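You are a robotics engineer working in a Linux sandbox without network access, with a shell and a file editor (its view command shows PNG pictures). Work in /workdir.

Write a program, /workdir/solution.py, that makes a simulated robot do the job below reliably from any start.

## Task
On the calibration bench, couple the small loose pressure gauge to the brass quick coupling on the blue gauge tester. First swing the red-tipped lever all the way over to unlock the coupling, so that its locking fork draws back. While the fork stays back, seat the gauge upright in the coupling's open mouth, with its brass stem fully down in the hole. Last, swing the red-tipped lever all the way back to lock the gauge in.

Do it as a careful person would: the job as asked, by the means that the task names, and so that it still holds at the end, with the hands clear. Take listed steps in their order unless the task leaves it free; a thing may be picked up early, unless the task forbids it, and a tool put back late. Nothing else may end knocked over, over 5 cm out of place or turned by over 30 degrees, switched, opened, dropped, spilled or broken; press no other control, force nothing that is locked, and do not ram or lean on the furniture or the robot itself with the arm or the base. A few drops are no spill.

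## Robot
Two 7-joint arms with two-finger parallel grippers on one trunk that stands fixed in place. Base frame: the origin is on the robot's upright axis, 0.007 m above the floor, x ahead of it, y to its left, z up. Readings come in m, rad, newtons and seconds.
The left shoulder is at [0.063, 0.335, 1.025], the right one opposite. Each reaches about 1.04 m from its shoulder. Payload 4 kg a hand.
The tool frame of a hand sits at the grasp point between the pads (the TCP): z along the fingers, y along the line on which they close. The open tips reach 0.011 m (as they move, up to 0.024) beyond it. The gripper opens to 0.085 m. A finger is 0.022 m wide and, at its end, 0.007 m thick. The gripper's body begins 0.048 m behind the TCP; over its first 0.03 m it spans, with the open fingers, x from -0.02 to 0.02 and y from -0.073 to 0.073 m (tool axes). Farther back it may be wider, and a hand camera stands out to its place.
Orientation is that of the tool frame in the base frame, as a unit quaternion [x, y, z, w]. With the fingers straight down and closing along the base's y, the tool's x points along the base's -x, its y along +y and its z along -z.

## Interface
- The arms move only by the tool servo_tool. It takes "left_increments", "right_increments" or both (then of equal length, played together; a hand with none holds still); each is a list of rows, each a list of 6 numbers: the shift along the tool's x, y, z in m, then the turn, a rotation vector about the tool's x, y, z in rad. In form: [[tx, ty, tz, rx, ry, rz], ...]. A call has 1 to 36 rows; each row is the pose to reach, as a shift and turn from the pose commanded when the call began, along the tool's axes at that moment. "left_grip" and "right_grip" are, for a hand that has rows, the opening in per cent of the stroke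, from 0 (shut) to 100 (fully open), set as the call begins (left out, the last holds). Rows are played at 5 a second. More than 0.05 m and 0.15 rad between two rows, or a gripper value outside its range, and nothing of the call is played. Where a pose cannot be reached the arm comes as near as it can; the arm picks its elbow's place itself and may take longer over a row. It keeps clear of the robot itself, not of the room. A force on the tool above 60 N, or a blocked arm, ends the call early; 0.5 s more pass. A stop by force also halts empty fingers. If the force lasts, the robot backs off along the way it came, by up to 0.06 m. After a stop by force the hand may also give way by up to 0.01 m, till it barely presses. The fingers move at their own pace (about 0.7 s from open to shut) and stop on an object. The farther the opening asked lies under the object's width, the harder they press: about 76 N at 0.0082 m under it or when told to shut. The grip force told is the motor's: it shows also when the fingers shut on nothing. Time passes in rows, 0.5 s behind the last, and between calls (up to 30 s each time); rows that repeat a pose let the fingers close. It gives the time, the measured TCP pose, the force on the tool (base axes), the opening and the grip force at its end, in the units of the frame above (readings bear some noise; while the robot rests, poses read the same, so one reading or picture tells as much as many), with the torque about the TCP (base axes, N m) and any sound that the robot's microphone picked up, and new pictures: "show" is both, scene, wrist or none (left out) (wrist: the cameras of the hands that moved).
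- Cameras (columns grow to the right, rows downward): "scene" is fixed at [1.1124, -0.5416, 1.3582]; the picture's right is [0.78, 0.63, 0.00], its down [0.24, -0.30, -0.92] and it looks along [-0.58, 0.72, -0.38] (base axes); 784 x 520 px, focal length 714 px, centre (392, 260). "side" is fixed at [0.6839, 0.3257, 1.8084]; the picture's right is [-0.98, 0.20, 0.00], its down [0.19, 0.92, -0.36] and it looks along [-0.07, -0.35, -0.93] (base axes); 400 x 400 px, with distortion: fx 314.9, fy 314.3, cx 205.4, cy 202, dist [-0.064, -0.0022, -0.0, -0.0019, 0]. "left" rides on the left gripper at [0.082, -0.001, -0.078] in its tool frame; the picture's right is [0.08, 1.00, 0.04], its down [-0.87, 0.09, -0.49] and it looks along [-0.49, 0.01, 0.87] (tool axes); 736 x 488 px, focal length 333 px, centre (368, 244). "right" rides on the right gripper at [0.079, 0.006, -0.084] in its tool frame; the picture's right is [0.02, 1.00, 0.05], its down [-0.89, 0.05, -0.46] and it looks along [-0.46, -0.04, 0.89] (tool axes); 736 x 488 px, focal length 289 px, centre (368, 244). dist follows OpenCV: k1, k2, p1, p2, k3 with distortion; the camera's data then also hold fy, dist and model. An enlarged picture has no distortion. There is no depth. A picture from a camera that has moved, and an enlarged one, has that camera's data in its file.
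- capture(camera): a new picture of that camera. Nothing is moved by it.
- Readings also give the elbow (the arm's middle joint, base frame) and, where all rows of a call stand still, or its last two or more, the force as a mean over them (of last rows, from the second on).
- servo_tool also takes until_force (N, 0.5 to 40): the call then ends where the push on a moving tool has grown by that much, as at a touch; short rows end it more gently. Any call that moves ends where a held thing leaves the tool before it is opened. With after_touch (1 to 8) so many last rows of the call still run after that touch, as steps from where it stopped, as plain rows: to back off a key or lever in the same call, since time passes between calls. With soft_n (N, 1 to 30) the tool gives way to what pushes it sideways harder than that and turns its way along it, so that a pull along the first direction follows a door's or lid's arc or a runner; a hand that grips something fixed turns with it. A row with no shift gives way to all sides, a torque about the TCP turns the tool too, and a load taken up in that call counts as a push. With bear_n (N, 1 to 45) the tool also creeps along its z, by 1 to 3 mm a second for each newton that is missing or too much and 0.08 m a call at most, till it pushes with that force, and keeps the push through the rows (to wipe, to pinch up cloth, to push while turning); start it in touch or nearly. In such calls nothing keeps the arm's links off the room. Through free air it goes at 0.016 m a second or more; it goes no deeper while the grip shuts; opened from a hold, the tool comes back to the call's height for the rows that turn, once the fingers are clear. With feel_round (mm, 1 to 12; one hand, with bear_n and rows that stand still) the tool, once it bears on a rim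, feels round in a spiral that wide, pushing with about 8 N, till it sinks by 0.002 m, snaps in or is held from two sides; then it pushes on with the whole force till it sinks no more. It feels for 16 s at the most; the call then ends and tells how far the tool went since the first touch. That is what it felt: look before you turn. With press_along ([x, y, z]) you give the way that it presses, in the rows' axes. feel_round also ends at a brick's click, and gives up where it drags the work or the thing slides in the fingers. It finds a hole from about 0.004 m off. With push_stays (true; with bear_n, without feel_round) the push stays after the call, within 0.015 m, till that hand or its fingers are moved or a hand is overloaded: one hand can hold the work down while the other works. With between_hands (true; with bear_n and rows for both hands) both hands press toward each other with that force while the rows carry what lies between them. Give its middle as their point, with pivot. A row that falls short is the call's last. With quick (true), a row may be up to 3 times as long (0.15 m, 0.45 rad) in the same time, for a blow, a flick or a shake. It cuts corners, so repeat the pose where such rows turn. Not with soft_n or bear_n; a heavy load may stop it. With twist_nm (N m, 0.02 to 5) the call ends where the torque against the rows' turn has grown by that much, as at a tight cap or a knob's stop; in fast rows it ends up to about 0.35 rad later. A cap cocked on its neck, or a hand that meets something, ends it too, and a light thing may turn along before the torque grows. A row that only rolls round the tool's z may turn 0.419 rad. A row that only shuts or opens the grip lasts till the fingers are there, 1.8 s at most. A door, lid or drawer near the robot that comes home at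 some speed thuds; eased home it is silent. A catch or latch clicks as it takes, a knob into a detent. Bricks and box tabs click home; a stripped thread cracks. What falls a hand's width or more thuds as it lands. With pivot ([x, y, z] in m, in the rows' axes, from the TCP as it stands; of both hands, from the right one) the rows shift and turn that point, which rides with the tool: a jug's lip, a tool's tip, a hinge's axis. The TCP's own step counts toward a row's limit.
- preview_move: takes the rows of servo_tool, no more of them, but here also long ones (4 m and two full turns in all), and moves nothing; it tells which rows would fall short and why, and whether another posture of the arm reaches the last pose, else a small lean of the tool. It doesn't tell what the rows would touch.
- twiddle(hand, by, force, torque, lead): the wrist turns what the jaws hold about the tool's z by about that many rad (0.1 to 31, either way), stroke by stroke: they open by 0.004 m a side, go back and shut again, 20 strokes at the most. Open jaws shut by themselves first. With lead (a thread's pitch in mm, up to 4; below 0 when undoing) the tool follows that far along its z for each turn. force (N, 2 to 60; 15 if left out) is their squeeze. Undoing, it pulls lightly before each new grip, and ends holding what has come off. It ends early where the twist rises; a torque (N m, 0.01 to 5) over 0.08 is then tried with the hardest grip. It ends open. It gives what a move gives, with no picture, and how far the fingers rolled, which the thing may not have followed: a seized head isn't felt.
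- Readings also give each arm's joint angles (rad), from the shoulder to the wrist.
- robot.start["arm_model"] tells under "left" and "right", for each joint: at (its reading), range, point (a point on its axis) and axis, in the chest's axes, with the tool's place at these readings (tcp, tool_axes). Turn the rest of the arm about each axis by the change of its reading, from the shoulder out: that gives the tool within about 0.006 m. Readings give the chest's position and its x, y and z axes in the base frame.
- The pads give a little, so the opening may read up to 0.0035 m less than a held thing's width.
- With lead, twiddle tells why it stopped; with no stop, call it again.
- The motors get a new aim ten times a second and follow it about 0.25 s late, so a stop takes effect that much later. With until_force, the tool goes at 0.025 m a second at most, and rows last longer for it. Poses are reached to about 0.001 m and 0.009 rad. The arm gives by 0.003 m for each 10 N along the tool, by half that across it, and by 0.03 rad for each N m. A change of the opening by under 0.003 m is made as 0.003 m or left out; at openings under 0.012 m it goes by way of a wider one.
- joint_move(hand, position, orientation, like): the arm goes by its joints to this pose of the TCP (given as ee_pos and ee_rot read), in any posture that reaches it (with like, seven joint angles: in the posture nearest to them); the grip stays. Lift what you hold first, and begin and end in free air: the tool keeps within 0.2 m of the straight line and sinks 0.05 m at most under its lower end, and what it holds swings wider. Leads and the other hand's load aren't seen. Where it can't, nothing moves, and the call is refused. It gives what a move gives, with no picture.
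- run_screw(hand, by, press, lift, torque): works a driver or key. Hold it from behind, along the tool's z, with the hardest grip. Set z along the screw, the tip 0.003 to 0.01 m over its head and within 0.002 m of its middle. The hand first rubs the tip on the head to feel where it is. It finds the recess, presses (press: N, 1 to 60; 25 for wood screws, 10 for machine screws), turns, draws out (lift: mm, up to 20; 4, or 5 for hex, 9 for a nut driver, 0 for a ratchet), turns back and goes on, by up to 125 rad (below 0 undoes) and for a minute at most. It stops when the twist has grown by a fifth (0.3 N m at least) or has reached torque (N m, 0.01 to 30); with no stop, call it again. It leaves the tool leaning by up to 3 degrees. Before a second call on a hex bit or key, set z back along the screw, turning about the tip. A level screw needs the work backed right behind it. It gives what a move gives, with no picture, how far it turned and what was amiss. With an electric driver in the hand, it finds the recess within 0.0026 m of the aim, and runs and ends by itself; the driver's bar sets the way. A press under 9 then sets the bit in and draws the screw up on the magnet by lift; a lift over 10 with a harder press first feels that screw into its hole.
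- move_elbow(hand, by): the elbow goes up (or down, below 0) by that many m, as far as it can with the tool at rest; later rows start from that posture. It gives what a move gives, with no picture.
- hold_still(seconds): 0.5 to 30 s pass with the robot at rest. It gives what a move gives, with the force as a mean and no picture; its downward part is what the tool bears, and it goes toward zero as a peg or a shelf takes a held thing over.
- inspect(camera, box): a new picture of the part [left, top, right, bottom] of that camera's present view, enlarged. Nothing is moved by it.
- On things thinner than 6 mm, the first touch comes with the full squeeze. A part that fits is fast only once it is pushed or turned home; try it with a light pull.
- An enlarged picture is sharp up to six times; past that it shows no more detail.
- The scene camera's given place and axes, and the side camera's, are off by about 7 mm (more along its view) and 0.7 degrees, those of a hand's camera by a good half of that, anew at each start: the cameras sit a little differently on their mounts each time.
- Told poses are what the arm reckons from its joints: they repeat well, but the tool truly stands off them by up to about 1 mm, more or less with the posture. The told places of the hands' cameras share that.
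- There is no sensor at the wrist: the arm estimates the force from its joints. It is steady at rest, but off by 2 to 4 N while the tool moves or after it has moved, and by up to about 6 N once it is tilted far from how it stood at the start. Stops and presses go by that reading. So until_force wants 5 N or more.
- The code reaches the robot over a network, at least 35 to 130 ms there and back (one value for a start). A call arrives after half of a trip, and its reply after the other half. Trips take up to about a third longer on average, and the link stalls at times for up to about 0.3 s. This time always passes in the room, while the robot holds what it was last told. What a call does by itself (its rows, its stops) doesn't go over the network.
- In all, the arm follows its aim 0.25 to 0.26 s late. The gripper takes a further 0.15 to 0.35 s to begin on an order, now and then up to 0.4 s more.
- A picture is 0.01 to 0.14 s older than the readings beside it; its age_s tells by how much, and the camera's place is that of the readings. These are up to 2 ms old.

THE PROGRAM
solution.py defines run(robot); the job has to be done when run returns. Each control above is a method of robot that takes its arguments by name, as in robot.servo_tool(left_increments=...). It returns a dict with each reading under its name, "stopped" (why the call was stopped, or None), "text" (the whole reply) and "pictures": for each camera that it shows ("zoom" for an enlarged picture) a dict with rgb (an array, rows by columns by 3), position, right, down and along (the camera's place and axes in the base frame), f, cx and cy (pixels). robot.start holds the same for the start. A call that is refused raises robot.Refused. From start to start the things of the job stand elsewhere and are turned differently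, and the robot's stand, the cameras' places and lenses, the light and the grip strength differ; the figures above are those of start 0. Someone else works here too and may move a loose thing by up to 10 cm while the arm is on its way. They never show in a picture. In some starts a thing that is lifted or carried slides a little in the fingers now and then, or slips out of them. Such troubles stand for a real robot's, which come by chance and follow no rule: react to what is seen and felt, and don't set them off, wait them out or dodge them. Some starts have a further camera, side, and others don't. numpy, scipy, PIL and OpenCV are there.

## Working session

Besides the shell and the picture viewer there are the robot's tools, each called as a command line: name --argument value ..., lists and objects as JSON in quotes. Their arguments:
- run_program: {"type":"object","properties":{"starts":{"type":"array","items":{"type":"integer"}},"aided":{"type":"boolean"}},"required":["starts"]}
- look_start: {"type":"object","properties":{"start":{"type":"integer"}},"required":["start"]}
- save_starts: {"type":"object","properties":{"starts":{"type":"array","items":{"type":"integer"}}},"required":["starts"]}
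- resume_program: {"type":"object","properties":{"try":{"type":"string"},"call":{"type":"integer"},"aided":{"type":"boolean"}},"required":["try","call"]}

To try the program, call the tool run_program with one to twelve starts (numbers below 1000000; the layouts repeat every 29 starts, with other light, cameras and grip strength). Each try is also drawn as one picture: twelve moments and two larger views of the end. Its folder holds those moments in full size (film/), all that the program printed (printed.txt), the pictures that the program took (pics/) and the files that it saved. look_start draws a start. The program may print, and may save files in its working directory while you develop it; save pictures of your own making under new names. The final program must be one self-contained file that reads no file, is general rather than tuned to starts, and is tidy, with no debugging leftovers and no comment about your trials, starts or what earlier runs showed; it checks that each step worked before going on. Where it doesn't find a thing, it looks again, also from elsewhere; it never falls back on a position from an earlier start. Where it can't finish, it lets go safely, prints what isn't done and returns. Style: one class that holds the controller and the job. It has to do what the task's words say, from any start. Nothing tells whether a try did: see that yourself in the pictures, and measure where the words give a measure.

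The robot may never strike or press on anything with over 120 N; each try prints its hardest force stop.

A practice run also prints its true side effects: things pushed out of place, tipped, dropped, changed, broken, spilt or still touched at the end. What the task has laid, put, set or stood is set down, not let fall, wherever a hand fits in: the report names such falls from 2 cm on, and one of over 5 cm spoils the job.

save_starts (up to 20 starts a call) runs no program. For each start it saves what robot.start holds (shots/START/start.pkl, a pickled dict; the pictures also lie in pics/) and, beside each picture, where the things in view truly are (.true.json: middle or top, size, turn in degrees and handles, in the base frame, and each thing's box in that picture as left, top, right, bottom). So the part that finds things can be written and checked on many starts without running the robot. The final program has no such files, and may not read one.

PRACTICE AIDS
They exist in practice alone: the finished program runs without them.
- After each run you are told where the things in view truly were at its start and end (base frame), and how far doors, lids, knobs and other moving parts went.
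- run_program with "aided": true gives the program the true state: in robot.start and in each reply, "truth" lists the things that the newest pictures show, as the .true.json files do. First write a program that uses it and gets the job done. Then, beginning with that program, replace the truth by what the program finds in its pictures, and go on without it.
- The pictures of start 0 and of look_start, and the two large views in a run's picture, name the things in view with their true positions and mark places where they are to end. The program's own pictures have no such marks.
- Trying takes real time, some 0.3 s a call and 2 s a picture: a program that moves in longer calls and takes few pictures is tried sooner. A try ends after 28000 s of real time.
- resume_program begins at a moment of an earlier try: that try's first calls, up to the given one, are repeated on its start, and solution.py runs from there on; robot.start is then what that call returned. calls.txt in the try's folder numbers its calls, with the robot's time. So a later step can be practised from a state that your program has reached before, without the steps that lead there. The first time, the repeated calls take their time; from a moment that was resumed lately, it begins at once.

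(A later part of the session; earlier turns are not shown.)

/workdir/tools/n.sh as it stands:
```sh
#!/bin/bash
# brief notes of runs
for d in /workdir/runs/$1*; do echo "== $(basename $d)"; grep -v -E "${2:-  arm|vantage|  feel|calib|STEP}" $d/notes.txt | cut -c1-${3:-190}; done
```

```bash
cd /workdir; cat src/10_geometry.py src/15_models.py src/40_planning.py
```

```text
from contextlib import suppress
from functools import cache
from types import SimpleNamespace

import cv2
import numpy as np
from scipy import ndimage
from scipy.spatial import cKDTree
from scipy.spatial.transform import Rotation

DEG = np.pi / 180
X, Y, Z = np.eye(3)


# ---------------------------------------------------------------- poses (4 x 4 matrices)

def unit(v):
    return v / np.maximum(np.linalg.norm(v, axis=-1, keepdims=True), 1e-12)


def pose(place=(0, 0, 0), axes=np.eye(3)):
    matrix = np.eye(4)
    matrix[:3, :3], matrix[:3, 3] = axes, place
    return matrix


def turn(rotvec):
    return Rotation.from_rotvec(rotvec).as_matrix()


def rotvec_of(axes):
    return Rotation.from_matrix(axes[:3, :3]).as_rotvec()


def inverse(frame):
    return pose(-frame[:3, :3].T @ frame[:3, 3], frame[:3, :3].T)


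def apply(frame, points):
    return np.asarray(points) @ frame[:3, :3].T + frame[:3, 3]


def shifted(frame, by):
    return pose(frame[:3, 3] + by, frame[:3, :3])


def gap_between(a, b):
    """The distance and the angle between two poses."""
    return np.linalg.norm(a[:3, 3] - b[:3, 3]), np.linalg.norm(rotvec_of(inverse(a) @ b))


def heading(v):
    return np.arctan2(v[1], v[0])


def level(azimuth):
    return np.array([np.cos(azimuth), np.sin(azimuth), 0.0])


def tool_axes(azimuth, tilt):
    """Tool axes with the camera on top and the fingers `tilt` up from straight down."""
    x = level(azimuth) * np.cos(tilt) + Z * np.sin(tilt)
    z = level(azimuth) * np.sin(tilt) - Z * np.cos(tilt)
    return np.column_stack([x, np.cross(z, x), z])


def steps_along(start, goals, step, angle):
    """Poses at most `step` and `angle` apart, on straight lines through the goals."""
    poses = []
    for goal in goals:
        far, wide = gap_between(start, goal)
        count = int(max(far / step, wide / angle)) + 1
        shift, spin = goal[:3, 3] - start[:3, 3], rotvec_of(inverse(start) @ goal)
        poses += [pose(start[:3, 3] + shift * part, start[:3, :3] @ turn(spin * part))
                  for part in np.arange(1, count + 1) / count]
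        start = goal
    return poses


# ---------------------------------------------------------------- solids (sizes given in mm)

def box(x, y, z):
    low, high = np.array([sorted(x), sorted(y), sorted(z)]).T / 1000
    return SimpleNamespace(round=False, frame=pose((low + high) / 2), half=(high - low) / 2)


def rod(a, b, radius):
    a, b = np.array(a) / 1000, np.array(b) / 1000
    z = unit(b - a)
    x = unit(np.cross(Y if abs(z[1]) < 0.9 else Z, z))
    frame = pose((a + b) / 2, np.column_stack([x, np.cross(z, x), z]))
    return SimpleNamespace(round=True, frame=frame,
                           half=np.array([radius / 1000, np.linalg.norm(b - a) / 2]))


def placed(frame, solids):
    return [SimpleNamespace(round=s.round, frame=frame @ s.frame, half=s.half) for s in solids]


def distance_to(solids, points):
    """Signed distance of each point from the nearest of the solids."""
    flat = np.reshape(points, (-1, 3)).T
    nearest = np.full(flat.shape[1], np.inf)
    for solid in solids:
        local = np.abs(solid.frame[:3, :3].T @ (flat - solid.frame[:3, 3:]))
        if solid.round:
            local = np.array([np.sqrt(local[0] ** 2 + local[1] ** 2), local[2]])
        local -= solid.half[:, None]
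        outside = np.sqrt((np.maximum(local, 0) ** 2).sum(0))
        nearest = np.minimum(nearest, outside + np.minimum(local.max(0), 0))
    return nearest.reshape(np.shape(points)[:-1])


def along_line(a, b, spacing):
    """Points on a line and their tangents, one row of six each."""
    count = int(np.linalg.norm(b - a) / spacing + 0.5)
    points = a + np.outer((np.arange(count) + 0.5) / max(count, 1), b - a)
    return np.hstack([points, np.tile(unit(b - a), (count, 1))])


def outline(solids, eye, spacing):
    """Points and tangents on the edges and contours that solids have when seen from `eye`."""
    found = []
    for solid in solids:
        parts = []
        if solid.round:
            radius, half = solid.half
            angle = np.linspace(0, 2 * np.pi, int(2 * np.pi * radius / spacing) + 4, endpoint=False)
            ring = np.column_stack([np.cos(angle), np.sin(angle), 0 * angle])
            parts += [np.hstack([ring * radius + Z * end, np.cross(Z, ring)]) for end in {half, -half}]
            local = apply(inverse(solid.frame), eye)
            spread = np.arccos(min(1.0, radius / max(np.hypot(*local[:2]), 1e-9)))
            for side in (-spread, spread):
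                middle = level(heading(local) + side) * radius
                parts.append(along_line(middle - Z * half, middle + Z * half, spacing))
        else:
            for axis in range(3):
                for signs in ((0, 1, 1), (0, 1, -1), (0, -1, 1), (0, -1, -1)):
                    middle, reach = np.roll(signs, axis) * solid.half, np.eye(3)[axis] * solid.half
                    parts.append(along_line(middle - reach, middle + reach, spacing))
        found.append(move_edges(solid.frame, np.vstack(parts)))
    return np.vstack(found)


def move_edges(frame, edges):
    return np.hstack([apply(frame, edges[:, :3]), edges[:, 3:] @ frame[:3, :3].T])


def in_sight(points, eye, solids):
    """Which of the points no solid hides from `eye`."""
    rays = eye - points
    lengths = np.linalg.norm(rays, axis=1, keepdims=True)
    travel = np.minimum(np.geomspace(0.0008, 0.45, 30), lengths - 0.05)
    probes = points[:, None] + travel[..., None] * (rays / lengths)[:, None]
    return distance_to(solids, probes).min(1) > -0.0002


# ---------------------------------------------------------------- the shapes of the things

# Tester frame: origin on the bench under the coupling, x toward its back, y toward the pump.
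FIXED_PARTS = [
    box((-160.5, 101), (-81, 281), (0, 5)),  # base plate
    box((-118, 72), (-43.5, 246.5), (10.5, 51.5)),  # body with its chamfers
    box((-112.5, 66.5), (-49, 252), (10.5, 51.5)),
    box((-112.5, 66.5), (-43.5, 246.5), (5, 57)),
    box((-106, 24), (67.4, 132.6), (57, 94)),  # screw pump
    rod((-229, 100, 110), (29, 100, 110), 26),
    box((-236, -228), (90, 110), (80, 185)),
    rod((-304, 100, 175), (-240, 100, 175), 10.5),
    rod((11, 200, 57), (11, 200, 175), 8),  # reference gauge
    rod((-7, 200, 233), (25, 200, 233), 62),
]
SLEEVE = [
    rod((0, 0, 101), (0, 0, 118.75), 16.4),
    rod((0, 0, 110), (0, 0, 120), 15.4),
    rod((0, 0, 110), (0, 0, 120), 9.1),  # rim of the mouth
]
HOLE = [rod((0, 0, 118.9), (0, 0, 119), 8.05)]
COUPLING = SLEEVE + [
    rod((0, 0, 57), (0, 0, 100), 15),
    box((-12.7, 12.7), (16, 47.6), (57, 103)),  # the fork's guide
    rod((0, -46, 85), (0, -15, 85), 4.2),  # the lever's shaft
]
VENT_VALVE = [box((-160, -65), (190, 230), (57, 85))]
UNSEEN_CLUTTER = [box((-290, 400), (-1200, 400), (0, 220))]
MOUTH, SEAT = 0.120, 0.100

# Lever frame: origin on the pivot, y along the shaft, z along the arm.
LEVER = [
    rod((0, -5.5, 0), (0, 5.5, 0), 10.8),
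    rod((0, 0, 0), (0, 0, 50), 5),
    rod((0, 0, 40.6), (0, 0, 69), 8.8),  # red tip
]
PIVOT, TIP_RADIUS, TIP_WIDTH = np.array([0, -0.056, 0.085]), 0.056, 0.018
UNLOCKED, LOCKED = 0.0, 80 * DEG

# Gauge frame: origin in the middle of the case, y out of the dial, z away from the stem.
CASE = [
    rod((0, -12, 0), (0, 0, 0), 32.4),
    rod((0, -10.4, 0), (0, 10.7, 0), 34),
    rod((0, 12.7, 0), (0, 15.3, 0), 33.8),  # bezel
    rod((0, 0, 0), (0, 15.4, 0), 30.6),
]
STEM = [
    rod((0, 0, -46.4), (0, 0, -30), 9.5),
    rod((0, 0, -54), (0, 0, -40), 6.5),
    rod((0, 0, -66), (0, 0, -50), 2.8),
    rod((0, 0, -67.2), (0, 0, -63.8), 6.8),
]
CASE_RADIUS, CASE_DEPTH, STEM_END = 0.034, 0.024, 0.068

# The pale blue head of a temperature probe, above its place on the bench.
PROBE_HEAD = [rod((0, 0, 115), (0, 0, 143), 18), rod((0, 0, 143), (0, 0, 148), 18.5)]

# Tool frame.
HAND_WITH_MARGIN = [
    rod((0, 0, -380), (0, 0, -50), 80),
    box((-45, 45), (-85, 85), (-100, 45)),
    box((0, 125), (-70, 70), (-190, -60)),
]
WRIST, UPPER_ARM, FOREARM, WIDE_OPEN = 0.3095, 0.4208, 0.3143, 0.0853


def lever_frame(tester, angle):
    return tester @ pose(PIVOT, turn(-Y * angle))


def balls_along(*capsules):
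    """Rows (x, y, z, radius) of balls that fill capsules (end, end, radius) given in mm."""
    rows = []
    for a, b, radius in capsules:
        count = int(np.ceil(np.linalg.norm(np.subtract(b, a)) / (0.6 * radius + 3))) + 1
        rows += [[*centre, radius] for centre in np.linspace(a, b, count)]
    return np.array(rows) / 1000


def move_balls(frame, balls):
    return np.hstack([apply(frame, balls[:, :3]), balls[:, 3:]])


@cache
def hand_balls(opening):
    """The gripper, its camera and the wrist as balls in the tool frame."""
    half = opening * 500
    tip = np.sqrt(57 ** 2 - (half - 6) ** 2) - 33
    parts = [((0, 0, -68), (0, 0, -80), 23), ((0, -20, -85), (0, 20, -85), 25),
             ((0, 0, -105), (0, 0, -230), 42), ((0, 0, -230), (0, 0, -330), 56),
             ((-42, -7, -96), (-42, 7, -96), 17), ((-42, -7, -112), (-42, 7, -112), 18),
             ((82, 0, -100), (55, 0, -120), 27), ((57, -28, -153), (57, 28, -153), 29)]
    for side in (1, -1):
        for x in (-1, 0, 1):
            parts += [((7.5 * x, side * (half + 3.5), tip - 3.5), (7.5 * x, side * (half + 3.5), tip - 36), 4),
                      ((7 * x, side * (half + 6.5), tip - 11), (7 * x, side * (half + 6.5), tip - 36), 4)]
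        for x in (-9, 9):
            knuckle = (x, side * (half + 24), tip - 50)
            parts += [((x, side * (half + 7), tip - 43), knuckle, 8),
                      (knuckle, (x, side * (55 + 0.28 * half), -62 - 0.65 * half), 9),
                      ((1.3 * x, side * (half + 7), tip - 45), (1.3 * x, side * 13, -80), 8)]
    return balls_along(*parts)


GAUGE_BALLS = balls_along(
    ((0, 0, -38), (0, 0, -40), 9.5), ((0, 0, -46), (0, 0, -61), 7),
    *[(2 * [(23 * np.cos(a), 0, 23 * np.sin(a))] + [12]) for a in np.arange(12) * 30 * DEG])


def pad_edges():
    """The edges of the open finger pads that the hand's camera sees, in the tool frame."""
    lines = []
    for side in (1, -1):
        face, rubber, back = side * (WIDE_OPEN * 500 + np.array([0, 1.57, 6.66]))
        lines += [((x, y, -25.4), (x, y, 7))
                  for x, y in ((10.95, face), (10.95, rubber), (10.95, back), (-10.95, face))]
        lines += [((-10, y, -26.4), (10, y, -26.4)) for y in (face, rubber)]
        lines += [((10.95, face, -26.4), (10.95, back - side / 2, -26.4)), ((-8, face, 11), (8, face, 11))]
    return np.vstack([along_line(*np.array(line) / 1000, 0.0008) for line in lines])


# ---------------------------------------------------------------- choosing grips and postures

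def grip_on(place, closing, pointing, short, width, cost, squeeze=0.005):
    """A way to hold a thing: the tool in the thing's frame, with the TCP `short` of `place`."""
    axes = np.column_stack([np.cross(closing, pointing), closing, pointing])
    return SimpleNamespace(tool=pose(place - pointing * short, axes), cost=cost, width=width,
                           opening=round(width + 0.016, 3), closed=width - squeeze)


def gauge_grips():
    """Grips on the case, by its two faces or across its rim, that leave the stem free."""
    grips = []
    for side, swing in grid_of((1, -1), np.arange(-110, 111, 10) * DEG):
        grips += [grip_on(0 * X, Y * side, turn(Y * swing) @ -Z, short, CASE_DEPTH, cost)
                  for short, cost in ((0.005, 0.0), (0.018, 0.8))]
        for slant in np.arange(-45, 46, 15) * DEG:
            spin, cost = turn(Y * slant), 1.0 + 2 * slant ** 2
            grips += [grip_on(0 * X, spin @ X * side, spin @ turn(X * swing) @ -Z, short, 2 * CASE_RADIUS,
                              cost + 40 * short) for short in (0.002, 0.007 + 0.008 * np.sin(swing) ** 2)]
    return [grip for grip in grips
            if distance_to(STEM, apply(grip.tool, hand_balls(grip.opening)[:, :3])).min() > 0.01]


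def lever_grips():
    """Grips on the lever's red tip."""
    return [grip_on(Z * TIP_RADIUS, turn(Z * spin) @ -Y, turn(Z * spin) @ turn(Y * swing) @ -Z, short,
                    TIP_WIDTH, 0.5 * spin ** 2 + 60 * short, squeeze=TIP_WIDTH)
            for spin, swing, short in grid_of(np.arange(-90, 91, 15) * DEG, np.arange(-100, 101, 10) * DEG,
                                              (0.006, 0.013))]


def raised_elbow(wrist):
    """The elbow's highest place for a place of the wrist, both counted from the shoulder."""
    reach, out = np.linalg.norm(wrist, axis=-1, keepdims=True), unit(wrist)
    part = (UPPER_ARM ** 2 - FOREARM ** 2 + reach ** 2) / (2 * reach)
    return out * part + unit(Z - out * out[..., 2:]) * np.sqrt(np.maximum(UPPER_ARM ** 2 - part ** 2, 0))


def arm_strain(shoulder, tools):
    """How awkward tool poses are for an arm with its elbow up; infinite where out of reach."""
    pointing = tools[..., :3, 2]
    wrist = tools[..., :3, 3] - pointing * WRIST - shoulder
    reach, forearm = np.linalg.norm(wrist, axis=-1), unit(wrist - raised_elbow(wrist))
    straight = (forearm * pointing).sum(-1, keepdims=True)
    top = np.cross(forearm, unit(np.cross(Z, wrist)))
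    top = top - (forearm + pointing) * (top * pointing).sum(-1, keepdims=True) / np.maximum(1 + straight, 1e-6)
    bend = np.arccos(np.clip(straight[..., 0], -1, 1))
    roll = np.arccos(np.clip((top * tools[..., :3, 0]).sum(-1), -1, 1))
    spread = np.hypot(wrist[..., 0], wrist[..., 1])
    strain = ((np.maximum(np.abs(reach - 0.52) - 0.1, 0) / 0.06) ** 2 + (np.maximum(0.3 - spread, 0) / 0.1) ** 2
              + (bend / 1.3) ** 4 + (roll / 1.2) ** 2)
    possible = (reach > 0.32) & (reach < 0.71) & (spread > 0.17) & (wrist[..., 0] > 0.05) & (bend < 1.9) & (roll < 2.7)
    return np.where(possible, strain, np.inf)


def within_reach(shoulder, tool):
    """The tool pose, shifted if its wrist would be too near to the shoulder or too far from it."""
    wrist = apply(tool, -Z * WRIST) - shoulder
    return shifted(tool, unit(wrist) * np.clip(np.linalg.norm(wrist), 0.32, 0.71) - wrist)


def tightness(clearance, ample=0.015):
    """The cost of passing something this closely."""
    return np.where(clearance > 0.0015, np.maximum(ample / np.maximum(clearance, 1e-4) - 1, 0), np.inf)


def cheapest(bounds, examine, slack=0.0):
    """The result and cost of the best option, to within `slack`.

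    `bounds` are the costs known beforehand; examine(index) gives a result and a further cost.
    """
    best, least = None, np.inf
    for index in np.argsort(bounds):
        if bounds[index] + slack >= least:
            break
        result, extra = examine(index)
        if bounds[index] + extra < least:
            best, least = result, bounds[index] + extra
    return best, least
```

```bash
cd /workdir; cat src/20_vision.py src/30_finders.py
```

```text
# ---------------------------------------------------------------- pictures

# Ways in which a fit may move a model: rows of a shift and a turn, in base axes.
ANY_WAY = np.eye(6)
FIXED, SHIFT, UPRIGHT = ANY_WAY[:0], ANY_WAY[:3], ANY_WAY[[0, 1, 2, 5]]


def balanced(rgb):
    """The picture without its colour cast."""
    pixels = rgb[::4, ::4].reshape(-1, 3) + 1.0
    gain = np.ones(3)
    for limit in (0.4, 0.2):
        even = pixels * gain
        grey = pixels[(even.min(1) > (1 - limit) * even.max(1)) & (pixels.max(1) < 245)]
        if len(grey) > 200:
            gain = 1 / np.median(grey / grey.mean(1, keepdims=True), axis=0)
    return np.minimum(rgb * gain, 255 * gain.min()).astype(np.float32)


def make_view(picture, correction, robot_balls=()):
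    """A picture with its camera's corrected pose, its gradients, colours and what the robot hides."""
    rgb = balanced(picture["rgb"])
    smooth = cv2.GaussianBlur(rgb, (0, 0), 0.8)
    hue, saturation, value = cv2.split(cv2.cvtColor(smooth / 255, cv2.COLOR_RGB2HSV))
    saturation[value < 0.15] = 0
    frame = camera_pose(picture) @ correction
    view = SimpleNamespace(
        rgb=rgb, smooth=smooth, slopes=[cv2.Sobel(smooth, cv2.CV_32F, dx, 1 - dx) / 8 for dx in (1, 0)],
        brass=(hue > 27) & (hue < 62) & (saturation > 0.32),
        blue=(hue > 195) & (hue < 240) & (saturation > 0.22),
        pale=(hue > 190) & (hue < 240) & (saturation > 0.09),
        red=((hue > 340) | (hue < 14)) & (saturation > 0.32),
        frame=frame, eye=frame[:3, 3], f=picture["f"], size=np.array(rgb.shape[1::-1]),
        centre=np.array([picture["cx"], picture["cy"]]) - 0.5,
        free_depth=np.full(rgb.shape[:2], 9, np.float32))
    for ball in sorted(robot_balls, key=lambda ball: -depth_in(view, ball[:3])):
        depth = depth_in(view, ball[:3])
        if depth > 1.5 * ball[3]:
            cv2.circle(view.free_depth, np.rint(project(view, ball[:3])).astype(int),
                       round(view.f * ball[3] / depth), float(depth), -1)
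    return view


def camera_pose(picture):
    axes = np.column_stack([picture["right"], picture["down"], picture["along"]])
    return pose(picture["position"], Rotation.from_matrix(axes).as_matrix())


def project(view, points):
    local = (points - view.eye) @ view.frame[:3, :3]
    return view.centre + view.f * local[..., :2] / np.maximum(local[..., 2:], 1e-3)


def depth_in(view, points):
    return (points - view.eye) @ view.frame[:3, 2]


def ray_through(view, pixels):
    flat = (np.asarray(pixels) - view.centre) / view.f
    return unit(np.concatenate([flat, np.ones_like(flat[..., :1])], -1) @ view.frame[:3, :3].T)


def in_frame(view, pixels, border=2):
    return ((pixels >= border) & (pixels <= view.size - 1 - border)).all(-1)


def sight_of(view, points):
    """Where points lie in a view, as an index into its arrays, and which of them it shows."""
    pixels = project(view, points)
    column, row = np.moveaxis(np.clip(pixels + 0.5, 0, view.size - 1).astype(int), -1, 0)
    return (row, column), in_frame(view, pixels) & (depth_in(view, points) < view.free_depth[row, column])


def colour_share(views, colour, points):
    """For each group of points (the last axis but one), the share that is seen in this colour."""
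    hits, count = 0, 1
    for view in views:
        where, shown = sight_of(view, points)
        hits, count = hits + (getattr(view, colour)[where] & shown).sum(-1), count + shown.sum(-1)
    return hits / count


def brass_rays(view, height, least, most):
    """Rays through the brass spots that would be `least` to `most` m wide at this height."""
    mask = cv2.morphologyEx(view.brass.astype(np.uint8), cv2.MORPH_CLOSE, np.ones((3, 3)))
    _, _, stats, centres = cv2.connectedComponentsWithStats(mask)
    rays = ray_through(view, centres[1:])
    width = np.sqrt(stats[1:, 4]) * depth_in(view, at_height(view, rays, height)) / view.f
    return rays[(width > least) & (width < most)]


def at_height(view, rays, height):
    return view.eye + rays * (height - view.eye[2]) / np.minimum(rays[..., 2:], -1e-3)


def edges_near(view, edges, reach):
    """For each model edge point, the picture's edges that run the same way within `reach` m."""
    pixels = project(view, edges[:, :3])
    along = project(view, edges[:, :3] + edges[:, 3:] * 1e-4) - pixels
    scale = view.f / np.maximum(depth_in(view, edges[:, :3]), 1e-3)
    keep = sight_of(view, edges[:, :3])[1] & (np.linalg.norm(along, axis=1) > 0.25e-4 * scale)
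    if not keep.any():
        return None
    points, pixels, along, scale = edges[keep, :3], pixels[keep], unit(along[keep]), scale[keep]
    across = along[:, ::-1] * [1, -1]
    half = int(np.clip(reach * np.median(scale), 4, 90))
    where = (pixels[:, None] + np.arange(-half, half + 1)[:, None] * across[:, None]).astype(np.float32)
    du, dv = (cv2.remap(slope, where, None, cv2.INTER_LINEAR) for slope in view.slopes)
    step = np.linalg.norm(du * across[:, :1, None] + dv * across[:, 1:, None], axis=2)
    aligned = step ** 2 / ((du ** 2 + dv ** 2).sum(2) + 1e-6)
    before, at, after = step[:, :-2], step[:, 1:-1], step[:, 2:]
    strength = (at >= before) * (at > after) * at ** 2 / (at ** 2 + 60) * aligned[:, 1:-1] ** 6
    offset = np.arange(1 - half, half) + (before - after) / np.minimum(2 * (before + after - 2 * at), -1e-6)
    best = np.argsort(-strength, axis=1)[:, :7]
    return SimpleNamespace(view=view, points=points, pixels=pixels, across=across, scale=scale,
                           offset=np.take_along_axis(offset, best, 1),
                           strength=np.take_along_axis(strength, best, 1))


def fit_pose(views, edges_of, frame, free, blurs):
    """Pull a model's edges onto the edges in the pictures, from a wide blur down to a fine one.

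    Returns the pose, moved only in the `free` ways, and the share of the model's edges that the pictures bear out.
    """
    share = 0.0
    for blur in blurs:
        matches = [edges_near(view, edges_of(frame, view), 3 * blur) for view in views]
        matches = [match for match in matches if match]
        if not matches:
            return frame, 0.0
        first = inverse(frame)
        for _ in range(8 if len(free) else 1):
            normal, pull, support = np.eye(len(free)) * 2 / blur ** 2, np.zeros(len(free)), []
            for m in matches:
                points = apply(frame @ first, m.points)
                pixels = project(m.view, points)
                slope = np.column_stack([((project(m.view, points + axis * 1e-5) - pixels)
                                          * m.across).sum(1) * 1e5 for axis in (X, Y, Z)])
                slope = np.hstack([slope, np.cross(points - frame[:3, 3], slope) * 20]) @ free.T
                miss = m.offset - ((pixels - m.pixels) * m.across).sum(1, keepdims=True)
                width = np.maximum(blur * m.scale, 0.7)
                vote = m.strength * np.exp(-0.5 * (miss / width[:, None]) ** 2)
                weight = vote / (vote.sum(1, keepdims=True) + 0.3) / width[:, None] ** 2
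                normal += slope.T @ (slope * weight.sum(1, keepdims=True))
                pull += slope.T @ (weight * miss).sum(1)
                support.append(vote.max(1))
            change = 1.5 * np.linalg.solve(normal, pull) @ free
            frame = pose(frame[:3, 3] + change[:3], turn(change[3:] * 20) @ frame[:3, :3])
        share = np.concatenate([*support, np.zeros(10)]).mean()
    return frame, share


def best_of(fits):
    return max(fits, key=lambda fit: fit[1], default=(None, 0.0))


def aligned(views, edges_of, frame):
    """The views, each shifted so that it shows the model exactly where `frame` says."""
    shifted_views = []
    for view in views:
        nudges = grid_of((-0.0012, 0, 0.0012), (-0.0012, 0, 0.0012), 0) @ view.frame[:3, :3].T
        seen, _ = best_of([fit_pose([view], edges_of, shifted(frame, nudge), SHIFT, (0.001, 0.0005, 0.0003))
                           for nudge in nudges])
        points = edges_of(frame, view)[:, :3]
        miss = project(view, apply(seen @ inverse(frame), points)) - project(view, points)
        centre = view.centre + miss.sum(0) / max(len(miss), 1)
        shifted_views.append(SimpleNamespace(**{**vars(view), "centre": centre}))
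    return shifted_views


def visible_edges(solids, spacing, screens=()):
    """The edges of a model for fit_pose, without those that it hides itself or that `screens` hide."""
    def edges_of(frame, view):
        there = placed(frame, solids)
        edges = outline(there, view.eye, spacing)
        edges = edges[sight_of(view, edges[:, :3])[1]]
        return edges[in_sight(edges[:, :3], view.eye, [*there, *screens])]
    return edges_of


# ---------------------------------------------------------------- finding the things

def grid_of(*ranges):
    return np.stack(np.meshgrid(*ranges), -1).reshape(-1, len(ranges))


def camera_correction(views, tool):
    """How a hand's camera truly sits, from its views of the open fingers, and how well they fit."""
    pads = pad_edges()

    def edges_of(frame, _):
        return move_edges(frame, pads)

    fits = [fit_pose(views, edges_of, tool @ pose(0.004 * way), SHIFT, (0.003, 0.0015, 0.0008, 0.0004))
            for way in (0 * X, X, -X, Y, -Y, Z, -Z)]
    seen, share = fit_pose(views, edges_of, best_of(fits)[0], ANY_WAY, (0.0004, 0.0002, 0.0001))
    camera = views[0].frame
    return inverse(camera) @ tool @ inverse(seen) @ camera, share


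def search_tester(views):
    """The tester's frame and how well it fits: a brass coupling at its place on a blue body."""
    blue = grid_of(np.linspace(-105, 60, 6), (-38, -10, 20, 50, 160, 190, 240), 57) / 1000
    other = np.vstack([grid_of(np.linspace(-150, 120, 6), (-95, 300), 5), grid_of((-150, 150), (0, 200), 5),
                       grid_of(np.linspace(-200, 10, 8), 100, 120)]) / 1000
    brass = np.array([(0, 0, 80), (0, 0, 100), (0, 30, 80), (0, 30, 95), (11, 200, 90), (11, 200, 130)]) / 1000
    red = np.array([apply(lever_frame(np.eye(4), angle * DEG), np.outer((0.048, 0.055, 0.062), Z))
                    for angle in range(0, 81, 10)])
    origins = [at_height(view, ray, bench + 0.09) - Z * 0.09 + shift
               for view in views for bench in np.arange(0.72, 0.99, 0.02)
               for ray in brass_rays(view, bench + 0.09, 0.012, 0.09)
               for shift in grid_of((-0.015, 0, 0.015), (-0.025, -0.01, 0.005), 0)]
    origins = np.reshape(origins, (-1, 3))
    around = grid_of((-0.05, 0, 0.05), (-0.05, 0, 0.05), 0.057)
    origins = origins[colour_share(views, "blue", origins[:, None] + around) > 0.2]
    guesses = []
    for yaw in np.arange(-90, 91, 5) * DEG if len(origins) else ():
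        def share(colour, points):
            return colour_share(views, colour, origins[:, None] + points @ turn(-Z * yaw))

        score = (share("blue", blue) - share("blue", other) + share("brass", brass)
                 + 0.5 * np.max([share("red", tip) for tip in red], axis=0))
        guesses.append((pose(origins[score.argmax()], turn(Z * yaw)), score.max()))
    edges_of = visible_edges(FIXED_PARTS + COUPLING, 0.012)
    return best_of([fit_pose(views, edges_of, guess, UPRIGHT, (0.012, 0.008, 0.005, 0.003, 0.002, 0.0015))
                    for guess, score in sorted(guesses, key=lambda guess: -guess[1])[:3] if score > 0.9])


def mouth_edges(tester, view):
    """The edges round the coupling's mouth, for fit_pose."""
    return np.vstack([visible_edges(SLEEVE, 0.001)(tester, view), outline(placed(tester, HOLE), view.eye, 0.001)])


def search_lever(views, tester):
    """The lever's angle and the share of its tip that is seen red there."""
    angles = np.arange(-10, 91) * DEG
    tip = grid_of((-0.005, 0, 0.005), 0, np.linspace(0.043, 0.067, 7))
    redness = colour_share(views, "red", np.array([apply(lever_frame(tester, a), tip) for a in angles]))
    edges_of = visible_edges(LEVER, 0.002)
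    near = angles[redness >= 0.8 * redness.max()]
    support = [edge_support(views, edges_of, lever_frame(tester, angle), 0.0007) for angle in near]
    return near[np.argmax(support)], redness.max()


def edge_support(views, edges_of, frame, blur):
    return fit_pose(views, edges_of, frame, FIXED, [blur])[1]


def edge_pixels(view):
    return cv2.Canny(view.smooth.astype(np.uint8), 25, 50, L2gradient=True) > 0


def clutter_points(views, bench):
    """Points on the edges of what stands on the bench, from the height at which the views agree."""
    heights = bench + np.arange(-0.06, 0.32, 0.004)
    patch = grid_of((-2, 0, 2), (-2, 0, 2))
    clouds = []
    for view in views:
        pixels = np.argwhere(edge_pixels(view) & (view.free_depth > 1))[::2, ::-1]
        pixels = (pixels[in_frame(view, pixels, 3), None] + patch).astype(np.float32)[:30000]
        own, rays = cv2.remap(view.smooth, pixels, None, cv2.INTER_LINEAR), ray_through(view, pixels)
        costs = []
        for height in heights:
            points, misses = at_height(view, rays, height), []
            for other in views:
                if other is not view:
                    miss = own - cv2.remap(other.smooth, project(other, points).astype(np.float32), None,
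                                           cv2.INTER_LINEAR, borderValue=(999, 999, 999))
                    misses.append(np.abs(miss).reshape(len(miss), -1).mean(1))
            costs.append(np.sort(misses, axis=0)[:3].mean(0))
        best, costs = np.argmin(costs, axis=0), np.array(costs)
        rival = np.where(np.abs(np.arange(len(heights))[:, None] - best) > 4, costs, np.inf).min(0)
        sure = (costs.min(0) < 0.7 * rival) & (costs.min(0) < 4 + 0.4 * own.std(1).mean(1))
        clouds.append(at_height(view, rays[:, 4], heights[best, None])[sure & (heights[best] > bench + 0.008)])
    points = np.vstack(clouds)
    witnesses = sum(cKDTree(cloud).query(points)[0] < 0.005 for cloud in clouds)
    return points[witnesses >= 3]


def probe_points(views, places):
    """Points that enclose, with a margin, the heads of the probes that stand at any of these places."""
    hits, count = 0, 2
    for view in views:
        fronts = places + 0.018 * unit((view.eye - places) * (1, 1, 0))
        where, shown = sight_of(view, fronts[:, None] + grid_of(0, (-0.008, 0.008), (0.12, 0.127, 0.134)))
        hits, count = hits + (view.pale[where] & shown).sum(1), count + shown.sum(1)
    places = places[np.argsort(-hits / count)[:np.count_nonzero(hits > 0.4 * count)]]
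    hull = [level(angle) * 0.024 + Z * 0.155 for angle in np.arange(0, 360, 10) * DEG] + [Z * 0.155]
    points = []
    while len(places):
        probe, share = fit_pose(views, visible_edges(PROBE_HEAD, 0.005), pose(places[0]), SHIFT[:2],
                                (0.005, 0.003, 0.0015))
        note("probe", share, probe[:3, 3] * 1000)  #DBG
        if share > 0.27:
            points.append(apply(probe, hull))
        places = places[np.linalg.norm(places - places[0], axis=1) > 0.035]
    return np.reshape(points, (-1, 3))


def edge_nearness(view, width):
    """For eight directions, how much nearer than its neighbours each pixel is to an edge of it."""
    du, dv = view.slopes
    across = np.arctan2(2 * (du * dv).sum(2), (du ** 2 - dv ** 2).sum(2)) / 2
    edges, maps = edge_pixels(view), []
    for way in np.arange(8) * np.pi / 8:
        others = ~(edges & (np.abs(np.cos(across - way)) < 0.34))
        near = np.exp(-0.5 * (np.minimum(cv2.distanceTransform(others.astype(np.uint8), cv2.DIST_L2, 3), 999)
                              / width) ** 2)
        maps.append(near - 0.7 * cv2.blur(near, (int(16 * width),) * 2))
    return np.dstack(maps)


def likeliest_cases(views, centres, normals):
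    """Of many places and directions for the gauge's case, a few whose rims lie best on edges."""
    score = np.zeros(len(centres))
    angle = np.arange(24) * 150 * DEG + np.arange(24) // 12 * 15 * DEG
    side = np.repeat([1.0, -1.0], 12)
    for view in views if len(centres) else ():
        nearness = edge_nearness(view, max(1.0, 0.003 * view.f / max(np.median(depth_in(view, centres)), 0.15)))
        for part in np.array_split(np.arange(len(centres)), len(centres) // 4000 + 1):
            normal = normals[part, None]
            across = unit(np.cross(normal, (0.3, 0.5, 0.81)))
            out = across * np.cos(angle)[:, None] + np.cross(normal, across) * np.sin(angle)[:, None]
            face = normal * side[:, None]
            rim = centres[part, None] + out * CASE_RADIUS + face * CASE_DEPTH / 2
            way = project(view, rim + np.cross(normal, out) * 1e-3) - project(view, rim)
            way = np.rint(np.arctan2(way[..., 1], way[..., 0]) * 8 / np.pi).astype(int) % 8
            where, shown = sight_of(view, rim)
            shown &= np.maximum(*(np.einsum("...i,...i", v, view.eye - rim) for v in (out, face))) > 0
            score[part] += (nearness[(*where, way)] * shown).sum(1) / np.maximum(shown.sum(1), 14)
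        keep = np.argsort(-score)[:max(len(score) // 4, 20000)]
        centres, normals, score = centres[keep], normals[keep], score[keep]
    cases = []
    while len(centres) and len(cases) < 6:
        across = unit(np.cross(normals[0], (0.01, 0.02, 1)))
        cases.append(pose(centres[0], np.column_stack([across, normals[0], np.cross(across, normals[0])])))
        apart = (np.linalg.norm(centres - centres[0], axis=1) > 0.02) | (np.abs(normals @ normals[0]) < 0.8)
        centres, normals = centres[apart], normals[apart]
    return cases


def resting_cases(places):
    """Middles and normals of the case where the gauge stands, leans or lies at these places."""
    sideways = [level(yaw) for yaw in np.arange(12) * 15 * DEG]
    rests = [(height, normal) for height in (STEM_END, CASE_RADIUS) for normal in sideways]
    rests.append((CASE_DEPTH / 2, Z))
    return (np.vstack([places + Z * height for height, _ in rests]),
            np.repeat([normal for _, normal in rests], len(places), axis=0))


def cases_by_brass(views, bench, on_tester):
    """Middles and normals of the case all round each small brass thing that three views agree on."""
    stems = np.vstack([at_height(view, brass_rays(view, bench, 0.003, 0.03), height)
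                       for view in views for height in bench + np.arange(0, 0.15, 0.004)])
    stems = stems[distance_to(on_tester, stems) > 0.002]
    stems = stems[colour_share(views, "brass", stems[:, None]) >= 0.5]
    stems = stems[sum(sight_of(view, stems)[1] for view in views) >= 3]
    axes = Rotation.random(5000, random_state=0).as_matrix()
    centres = []
    while len(stems) and len(centres) < 12:
        near = np.linalg.norm(stems - stems[0], axis=1) < 0.02
        centres.append(stems[near].mean(0) + axes[:, :, 2] * np.linspace(0.044, 0.064, len(axes))[:, None])
        stems = stems[~near]
    return np.reshape(centres, (-1, 3)), np.tile(axes[:, :, 1], (len(centres), 1))


def fit_case(views, rough, screens, blurs=(0.003, 0.002, 0.001, 0.0005)):
    """The frame of the gauge's case, whichever way its dial faces, and how well it fits."""
    edges_of = visible_edges(CASE, 0.003, screens)
    fits = [fit_pose(views, edges_of, rough @ pose(axes=turn(Z * flip)), ANY_WAY, blurs) for flip in (0, np.pi)]
    return max(fits, key=lambda fit: fit[1] + dial_evidence(views, fit[0]))


def dial_evidence(views, case):
    """Above zero if the views show marks on the dial's side of this case and none on its back."""
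    face = np.array([radius * turn(Y * angle) @ X
                     for radius, angle in grid_of(np.arange(0.008, 0.025, 0.002), np.arange(0, 360, 12) * DEG)])
    evidence = 0.0
    for view in views:
        facing = unit(apply(inverse(case), view.eye))[1]
        where, shown = sight_of(view, apply(case, face + Y * np.sign(facing) * CASE_DEPTH / 2))
        marked = np.hypot(*(np.linalg.norm(slope[where], axis=1) for slope in view.slopes)) > 6
        if abs(facing) > 0.25 and shown.any():
            evidence += facing * (min(marked[shown].mean(), 0.3) - 0.15)
    return evidence / len(views)


def fit_stem(views, case, screens, free=ANY_WAY):
    """The gauge's frame, found by turning its case till the stem fits, and how well the stem fits."""
    frames = np.array([case @ pose(axes=turn(Y * spin)) for spin in np.arange(0, 360, 1.5) * DEG])
    stem = np.outer((-0.041, -0.046, -0.051, -0.064, -0.066), Z)
    brass = colour_share(views, "brass", np.array([apply(frame, stem) for frame in frames]))
    edges_of = visible_edges(STEM, 0.001, [*screens, *placed(case, CASE)])
    gauge, _ = best_of([(frame, edge_support(views, edges_of, frame, 0.0008) + 0.2 * share)
                        for frame, share in zip(frames, brass) if share > 0.3 * brass.max()])
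    if gauge is None:
        return case, 0.0
    gauge, _ = fit_pose(views, visible_edges(CASE + STEM, 0.001, screens), gauge, free, (0.0008, 0.0005, 0.0003))
    return gauge, edge_support(views, edges_of, gauge, 0.0005)


def upright(frame):
    """The frame with its z axis up and its y axis as nearly kept as can be."""
    return pose(frame[:3, 3], turn(Z * (heading(frame[:3, 1]) - np.pi / 2)))
```

```bash
cd /workdir; cat dev/dbg.py build.py tools/ed.py tools/b.sh; ls runs | tail -12; ls runs/022_start23
```

```text
# ---- dev only
import pickle, time, traceback
LOG, TRUTH, STATE = [], {}, {'t': 0, 'calls': 0}
NOTES = open('notes.txt', 'w')
def fmt(a):
    if isinstance(a, (float, np.floating)): return f'{a:.3g}' if abs(a) < 1 else f'{a:.1f}'
    if isinstance(a, (np.ndarray, list, tuple)) and np.ndim(a) == 1: return '[' + ' '.join(f'{x:.1f}' for x in a) + ']'
    if isinstance(a, np.ndarray) and a.ndim == 0: return fmt(float(a))
    return str(a)
def note(*a):
    print(f"{STATE['t']:.0f}/{STATE['calls']}", *map(fmt, a), file=NOTES, flush=True)
def describe(T):
    z = T[:3, 2]; az, tilt = heading(z), np.arccos(-z[2]); R = tool_axes(az, tilt).T @ T[:3, :3]
    return f'(az {az/DEG:.0f} tilt {tilt/DEG:.0f} roll {heading(R[:,0])/DEG:.0f})'
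class watched:
    def __init__(s, r):
        s.r = r; s.start = r.start; s.Refused = r.Refused; s.see(r.start)
    def see(s, rep):
        for t in rep.get('truth') or []: TRUTH[t['name']] = dict(t, t=STATE['calls'])
        STATE['t'] = rep.get('t', STATE['t']); return rep
    def __getattr__(s, k):
        def f(**kw):
            STATE['calls'] += 1
            return s.see(getattr(s.r, k)(**kw))
        return f
def true_tester():
    tr = TRUTH
    if 'gauge comparator test port' not in tr or 'gauge comparator port lock' not in tr: return None
    P = np.array(tr['gauge comparator test port']['top']); ey = -unit(np.array(tr['gauge comparator port lock']['axis'])); return pose(P - Z * 0.1, np.c_[np.cross(ey, Z), ey, Z])
def true_lever(): return TRUTH.get('gauge comparator port lock', {}).get('now')
def note_tester(tag, T, share, lever=None, red=None):
    T0 = true_tester(); e = () if T0 is None or T is None else ('err', (inverse(T0) @ T)[:3, 3] * 1000, rotvec_of(inverse(T0) @ T)[2] / DEG)
    note(tag, share, *(() if T is None else (T[:3, 3] * 1000, heading(T[:3, 0]) / DEG)), *e, *(() if lever is None else ('lever', lever / DEG, red, 'true', true_lever())))
    LOG.append(dict(tag=tag, frame=T))
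def note_gauge(tag, job, G, share, ref=None, stem=None):
    if G is None: return note(tag, None)
    a = [tag, share, 'at', apply(inverse(job.tester), G[:3, 3]) * 1000, 'tilt', np.arccos(np.clip(G[2, 2], -1, 1)) / DEG, 'yaw', heading(G[:3, 0]) / DEG]
    if ref is not None: a += ['off', (G - ref)[:3, 3] * 1000, 'foot', (apply(G, -Z * .068) - apply(ref, -Z * .068)) * 1000]
    if stem is not None: a += ['stem', stem]
    g = TRUTH.get('pressure gauge')
    if g: a += ['| err', (apply(G, -Z * 0.017) - g['centre']) * 1000, 'tilt', g.get('tilt'), 'yaw', g['yaw']]
    note(*a); LOG.append(dict(tag=tag, frame=G))
def note_lever(job, hand, r):
    L = lever_frame(job.tester, job.lever)
    note('  feel', job.lever / DEG, 'aim', r / DEG, 'true', true_lever(), 'F', L[:3, :3].T @ job.readings[f'{hand}_ft_force'], 'M', L[:3, :3].T @ job.readings[f'{hand}_torque'])
def note_arm(job, hand, goal):
    off, ang = gap_between(job.tool(hand), goal)
    note('  arm', hand, job.readings[f'{hand}_joint angles'], 'elbow z', job.readings[f'{hand}_elbow'][2] * 100, 'off', off * 1000, ang / DEG)
def note_picture(job, hand, pic):
    p = dict(pic); p['rgb'] = cv2.imencode('.png', pic['rgb'])[1]
    LOG.append(dict(tag='pic', cam=hand, pic=p, K=job.correction[hand], balls=np.vstack([job.hand_in_room(h) for h in HANDS]), truth=dict(TRUTH), call=STATE['calls'],
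                    readings={k: v for k, v in job.readings.items() if k not in ('pictures', 'text', 'truth')}, tester=job.tester, gauge=job.gauge, lever=job.lever, held=job.held))
    STATE['job'] = job
def save_log():
    job = STATE.get('job')
    LOG.append(dict(tag='end', clutter=None if job is None or job.clutter is None else job.clutter.data))
    pickle.dump(LOG, open('log.pkl', 'wb'))
_run = run
def run(robot):
    try: _run(robot)
    except Exception:
        traceback.print_exc(); note(traceback.format_exc()); save_log(); raise
import glob,sys
src=''.join(open(f).read() for f in sorted(glob.glob('/workdir/src/*.py')))
if 'final' in sys.argv:
    src=''.join(l for l in src.splitlines(True) if '#DBG' not in l)
else:
    src+=open('/workdir/dev/dbg.py').read()
    for f in sys.argv[1:]: src+=open(f).read()
open('/workdir/solution.py','w').write(src); compile(src,'solution.py','exec'); print(len(src.splitlines()),'lines')
def sub(f,a,b,n=1):
    p='/workdir/src/'+f; s=open(p).read()
    assert s.count(a)>=1, ('missing',a)
    assert n!=1 or s.count(a)==1, ('multiple',a)
    open(p,'w').write(s.replace(a,b))
def between(f,a,b,new):
    p='/workdir/src/'+f; s=open(p).read(); i=s.index(a); j=s.index(b,i+1) if b else len(s)
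    open(p,'w').write(s[:i]+new+s[j:])
G,M,V,F,P,J='10_geometry.py','15_models.py','20_vision.py','30_finders.py','40_planning.py','50_job.py'
#!/bin/bash
/workdir/tools/n.sh "$1" "  arm|  elbow|vantage|  feel|calib|STEP|last look|hold|rough|fine|tester|coupling|pressed|STOP.*changed by as|seated|probe|stroke${2:+|$2}" ${3:-150}
020_start8
021_start12
021_start13
021_start14
021_start15
021_start16
021_start9
022_start18
022_start19
022_start23
022_start24
022_start45
calls.txt
film
film.png
log.pkl
notes.txt
pics
printed.txt
solution.py
```

```bash
cd /workdir; cut -c1-220 runs/022_start23/notes.txt | sed -n '/STEP unlocking/,/STEP locking/p' | head -90; sed -n 95,112p runs/022_start23/calls.txt | cut -c1-260
```

```text
88/48 STEP unlocking the coupling
88/48 stroke right 80.0 40.0 cost 5.8 (az -2 tilt 80 roll 0)
97/52   elbow right 0.214 [-1.5 -1.0 -1.0 2.0 -0.9 0.9 0.2] 124.2 1.1
102/54   elbow right 0.0768 [-0.6 -0.2 -0.6 1.8 0.3 0.7 -0.6] 143.2 1.5
114/60   arm right [0.4 0.9 -0.5 1.6 2.3 1.1 -2.3] elbow z 127.6 off 1.3 0.484
114/61 last look 3 0.599 [0.2 -0.5 0.3]
120/63 hold 0.0179 40.1 [1.5 -2.0 3.9] [-0.0 -0.1 -0.1]
124/64   feel 42.1 aim 40.0 true 42.7 F [-3.5 -0.1 2.5] M [-0.3 0.5 0.3]
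128/66 stroke right 42.1 0 cost 1.4 (az -2 tilt 92 roll 0)
134/70   arm right [0.5 1.0 -0.4 1.6 2.5 1.4 -2.5] elbow z 125.8 off 0.402 0.268
134/71 last look 3 0.55 [-0.2 -0.7 -0.2]
140/73 hold 0.0177 40.0 [1.0 -2.2 3.6] [0.1 -0.2 -0.4]
144/74   feel 0.17 aim 0 true 0.1 F [-1.3 -1.3 2.2] M [0.0 0.2 0.1]
145/75   feel -0.264 aim -2.0 true -0 F [-7.7 -3.8 0.5] M [0.1 -0.3 0.1]
146/76   feel -0.733 aim -4.0 true -0 F [-11.4 -4.7 0.4] M [-0.1 0.0 0.4]
150/78 vantage right 11.9 36.0 0.27 cost 0.00599 0.0387
154/81   arm right [0.1 0.6 -0.8 1.9 2.3 0.8 -2.3] elbow z 136.7 off 0.856 0.56
154/82 vantage right 71.9 47.0 0.27 cost 0.887 1.1
158/85   arm right [-0.4 0.9 -0.7 1.1 2.8 -0.8 -1.9] elbow z 130.0 off 1.2 0.432
158/86 coupling 0.481 [840.9 34.8 851.4] -2.4 err [-0.1 -0.2 0.4] -0.0806 lever 0 0.977 true 0.1
158/86 STEP seating the gauge
158/86 pick left 0.024 0.8 cost 1.7 (az -82 tilt 60 roll 0) seat (az -22 tilt 60 roll 0)
177/90   arm right [-0.2 -0.2 0.0 1.5 -0.0 1.0 0.0] elbow z 143.9 off 0.638 0.207
188/96   arm left [0.2 0.9 -0.7 1.4 -0.9 0.4 1.8] elbow z 127.8 off 3.8 0.447
188/97 last look 4 0.627 [0.1 0.1 0.1]
194/99 hold 0.0239 23.3 [2.0 3.6 0.9] [-0.5 -0.3 0.3]
204/105   arm left [0.4 0.7 0.1 1.3 -0.8 0.1 0.7] elbow z 135.6 off 9.5 1.4
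206/106 STOP stopped in row 6 (left hand): the arm was blocked; the commanded pose  [1.8 4.1 0.5]
206/106 vantage right 11.9 36.0 0.27 cost 0.00599 0.0384
214/110   arm right [0.1 0.6 -0.7 2.0 2.3 0.8 -2.3] elbow z 136.8 off 0.741 0.216
214/111 vantage right 71.9 47.0 0.27 cost 0.887 1.1
218/114   arm right [-0.3 0.9 -0.7 1.1 2.7 -0.8 -1.9] elbow z 130.4 off 0.575 0.418
218/115 coupling 0.431 [841.0 34.9 851.3] -2.4 err [-0.0 -0.1 0.3] -0.0806 lever 0 1 true 0.1
218/115 held 0.0802 at [15.0 9.4 232.1] tilt 56.2 yaw -22.0 off [14.5 9.6 5.4] foot [-39.9 31.6 35.6] stem 0.0824 | err [-1.7 16.0 52.0] tilt 0 yaw 158.0
218/115 held 0.599 at [3.9 -2.1 188.2] tilt 0.324 yaw -22.1 off [2.9 -1.5 -38.6] foot [1.3 -0.8 -38.6] stem 0.315 | err [-0.1 -0.4 0.4] tilt 0 yaw 158.0
220/116 vantage right 11.9 36.0 0.27 cost 0.00599 0.0383
226/120   elbow right 0.0512 [0.3 0.5 -0.4 2.0 2.4 0.7 -2.5] 138.8 0.516
226/120   arm right [0.3 0.5 -0.4 2.0 2.4 0.7 -2.5] elbow z 138.8 off 0.516 0.37
226/121 vantage right 71.9 47.0 0.27 cost 0.887 1.1
230/124   arm right [-0.4 0.9 -0.7 1.1 2.8 -0.8 -1.9] elbow z 130.0 off 1.1 0.307
230/125 coupling 0.451 [840.9 35.2 851.2] -2.4 err [-0.1 0.2 0.2] -0.0806 lever 0 1 true 0.1
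230/125 held 0.578 at [0.1 0.1 201.2] tilt 0.146 yaw -22.2 off [-0.1 0.3 -0.1] foot [-0.0 0.3 -0.1] stem 0.32 | err [0.0 0.4 0.4] tilt 0 yaw 158.0
238/127 STOP stopped in row 24 (left hand): the force on the tool changed by as muc [3.0 3.2 1.2]
238/127 pressed [-0.1 0.3 -0.0] [3.0 3.2 1.2] [0.8 0.0 1.0]
238/128 last look 4 0.652 [0.1 0.1 0.0]
260/134   arm right [-0.2 -0.2 0.0 1.5 0.0 1.0 0.0] elbow z 144.0 off 0.256 0.202
260/134 vantage left 0.91 36.0 0.27 cost 0.0191 0.117
262/136   arm left [0.8 0.6 0.1 1.9 -1.1 -0.6 0.7] elbow z 137.8 off 0.686 0.14
262/137 vantage left -59.1 36.0 0.338 cost 0.649 2.0
272/141   elbow left 0.136 [-0.3 0.6 -0.2 1.7 -1.5 0.8 2.1] 137.4 1.1
272/141   arm left [-0.3 0.6 -0.2 1.7 -1.5 0.8 2.1] elbow z 137.4 off 1.1 0.118
272/142 coupling 0.47 [840.7 34.8 851.2] -2.4 err [-0.3 -0.3 0.2] -0.0806 lever 0 0.93 true 0.1
272/142 seated 0.605 at [-0.8 0.4 168.0] tilt 0 yaw -22.2 off [-0.9 -0.0 0.0] foot [-0.9 -0.0 0.0] | err [-0.0 0.2 0.2] tilt 0 yaw 158.0
272/142 STEP locking the gauge in
95 186.1 s servo_tool
96 188.3 s servo_tool
97 188.4 s inspect
98 191.7 s servo_tool
99 193.7 s servo_tool
100 195.8 s servo_tool
101 195.9 s preview_move
102 197.9 s servo_tool
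103 200.1 s servo_tool
104 202.1 s servo_tool
105 204.1 s servo_tool
106 206.5 s servo_tool
107 206.6 s preview_move
108 208.8 s servo_tool
109 211.5 s servo_tool
110 213.7 s servo_tool
111 213.9 s inspect
112 214.0 s preview_move
```

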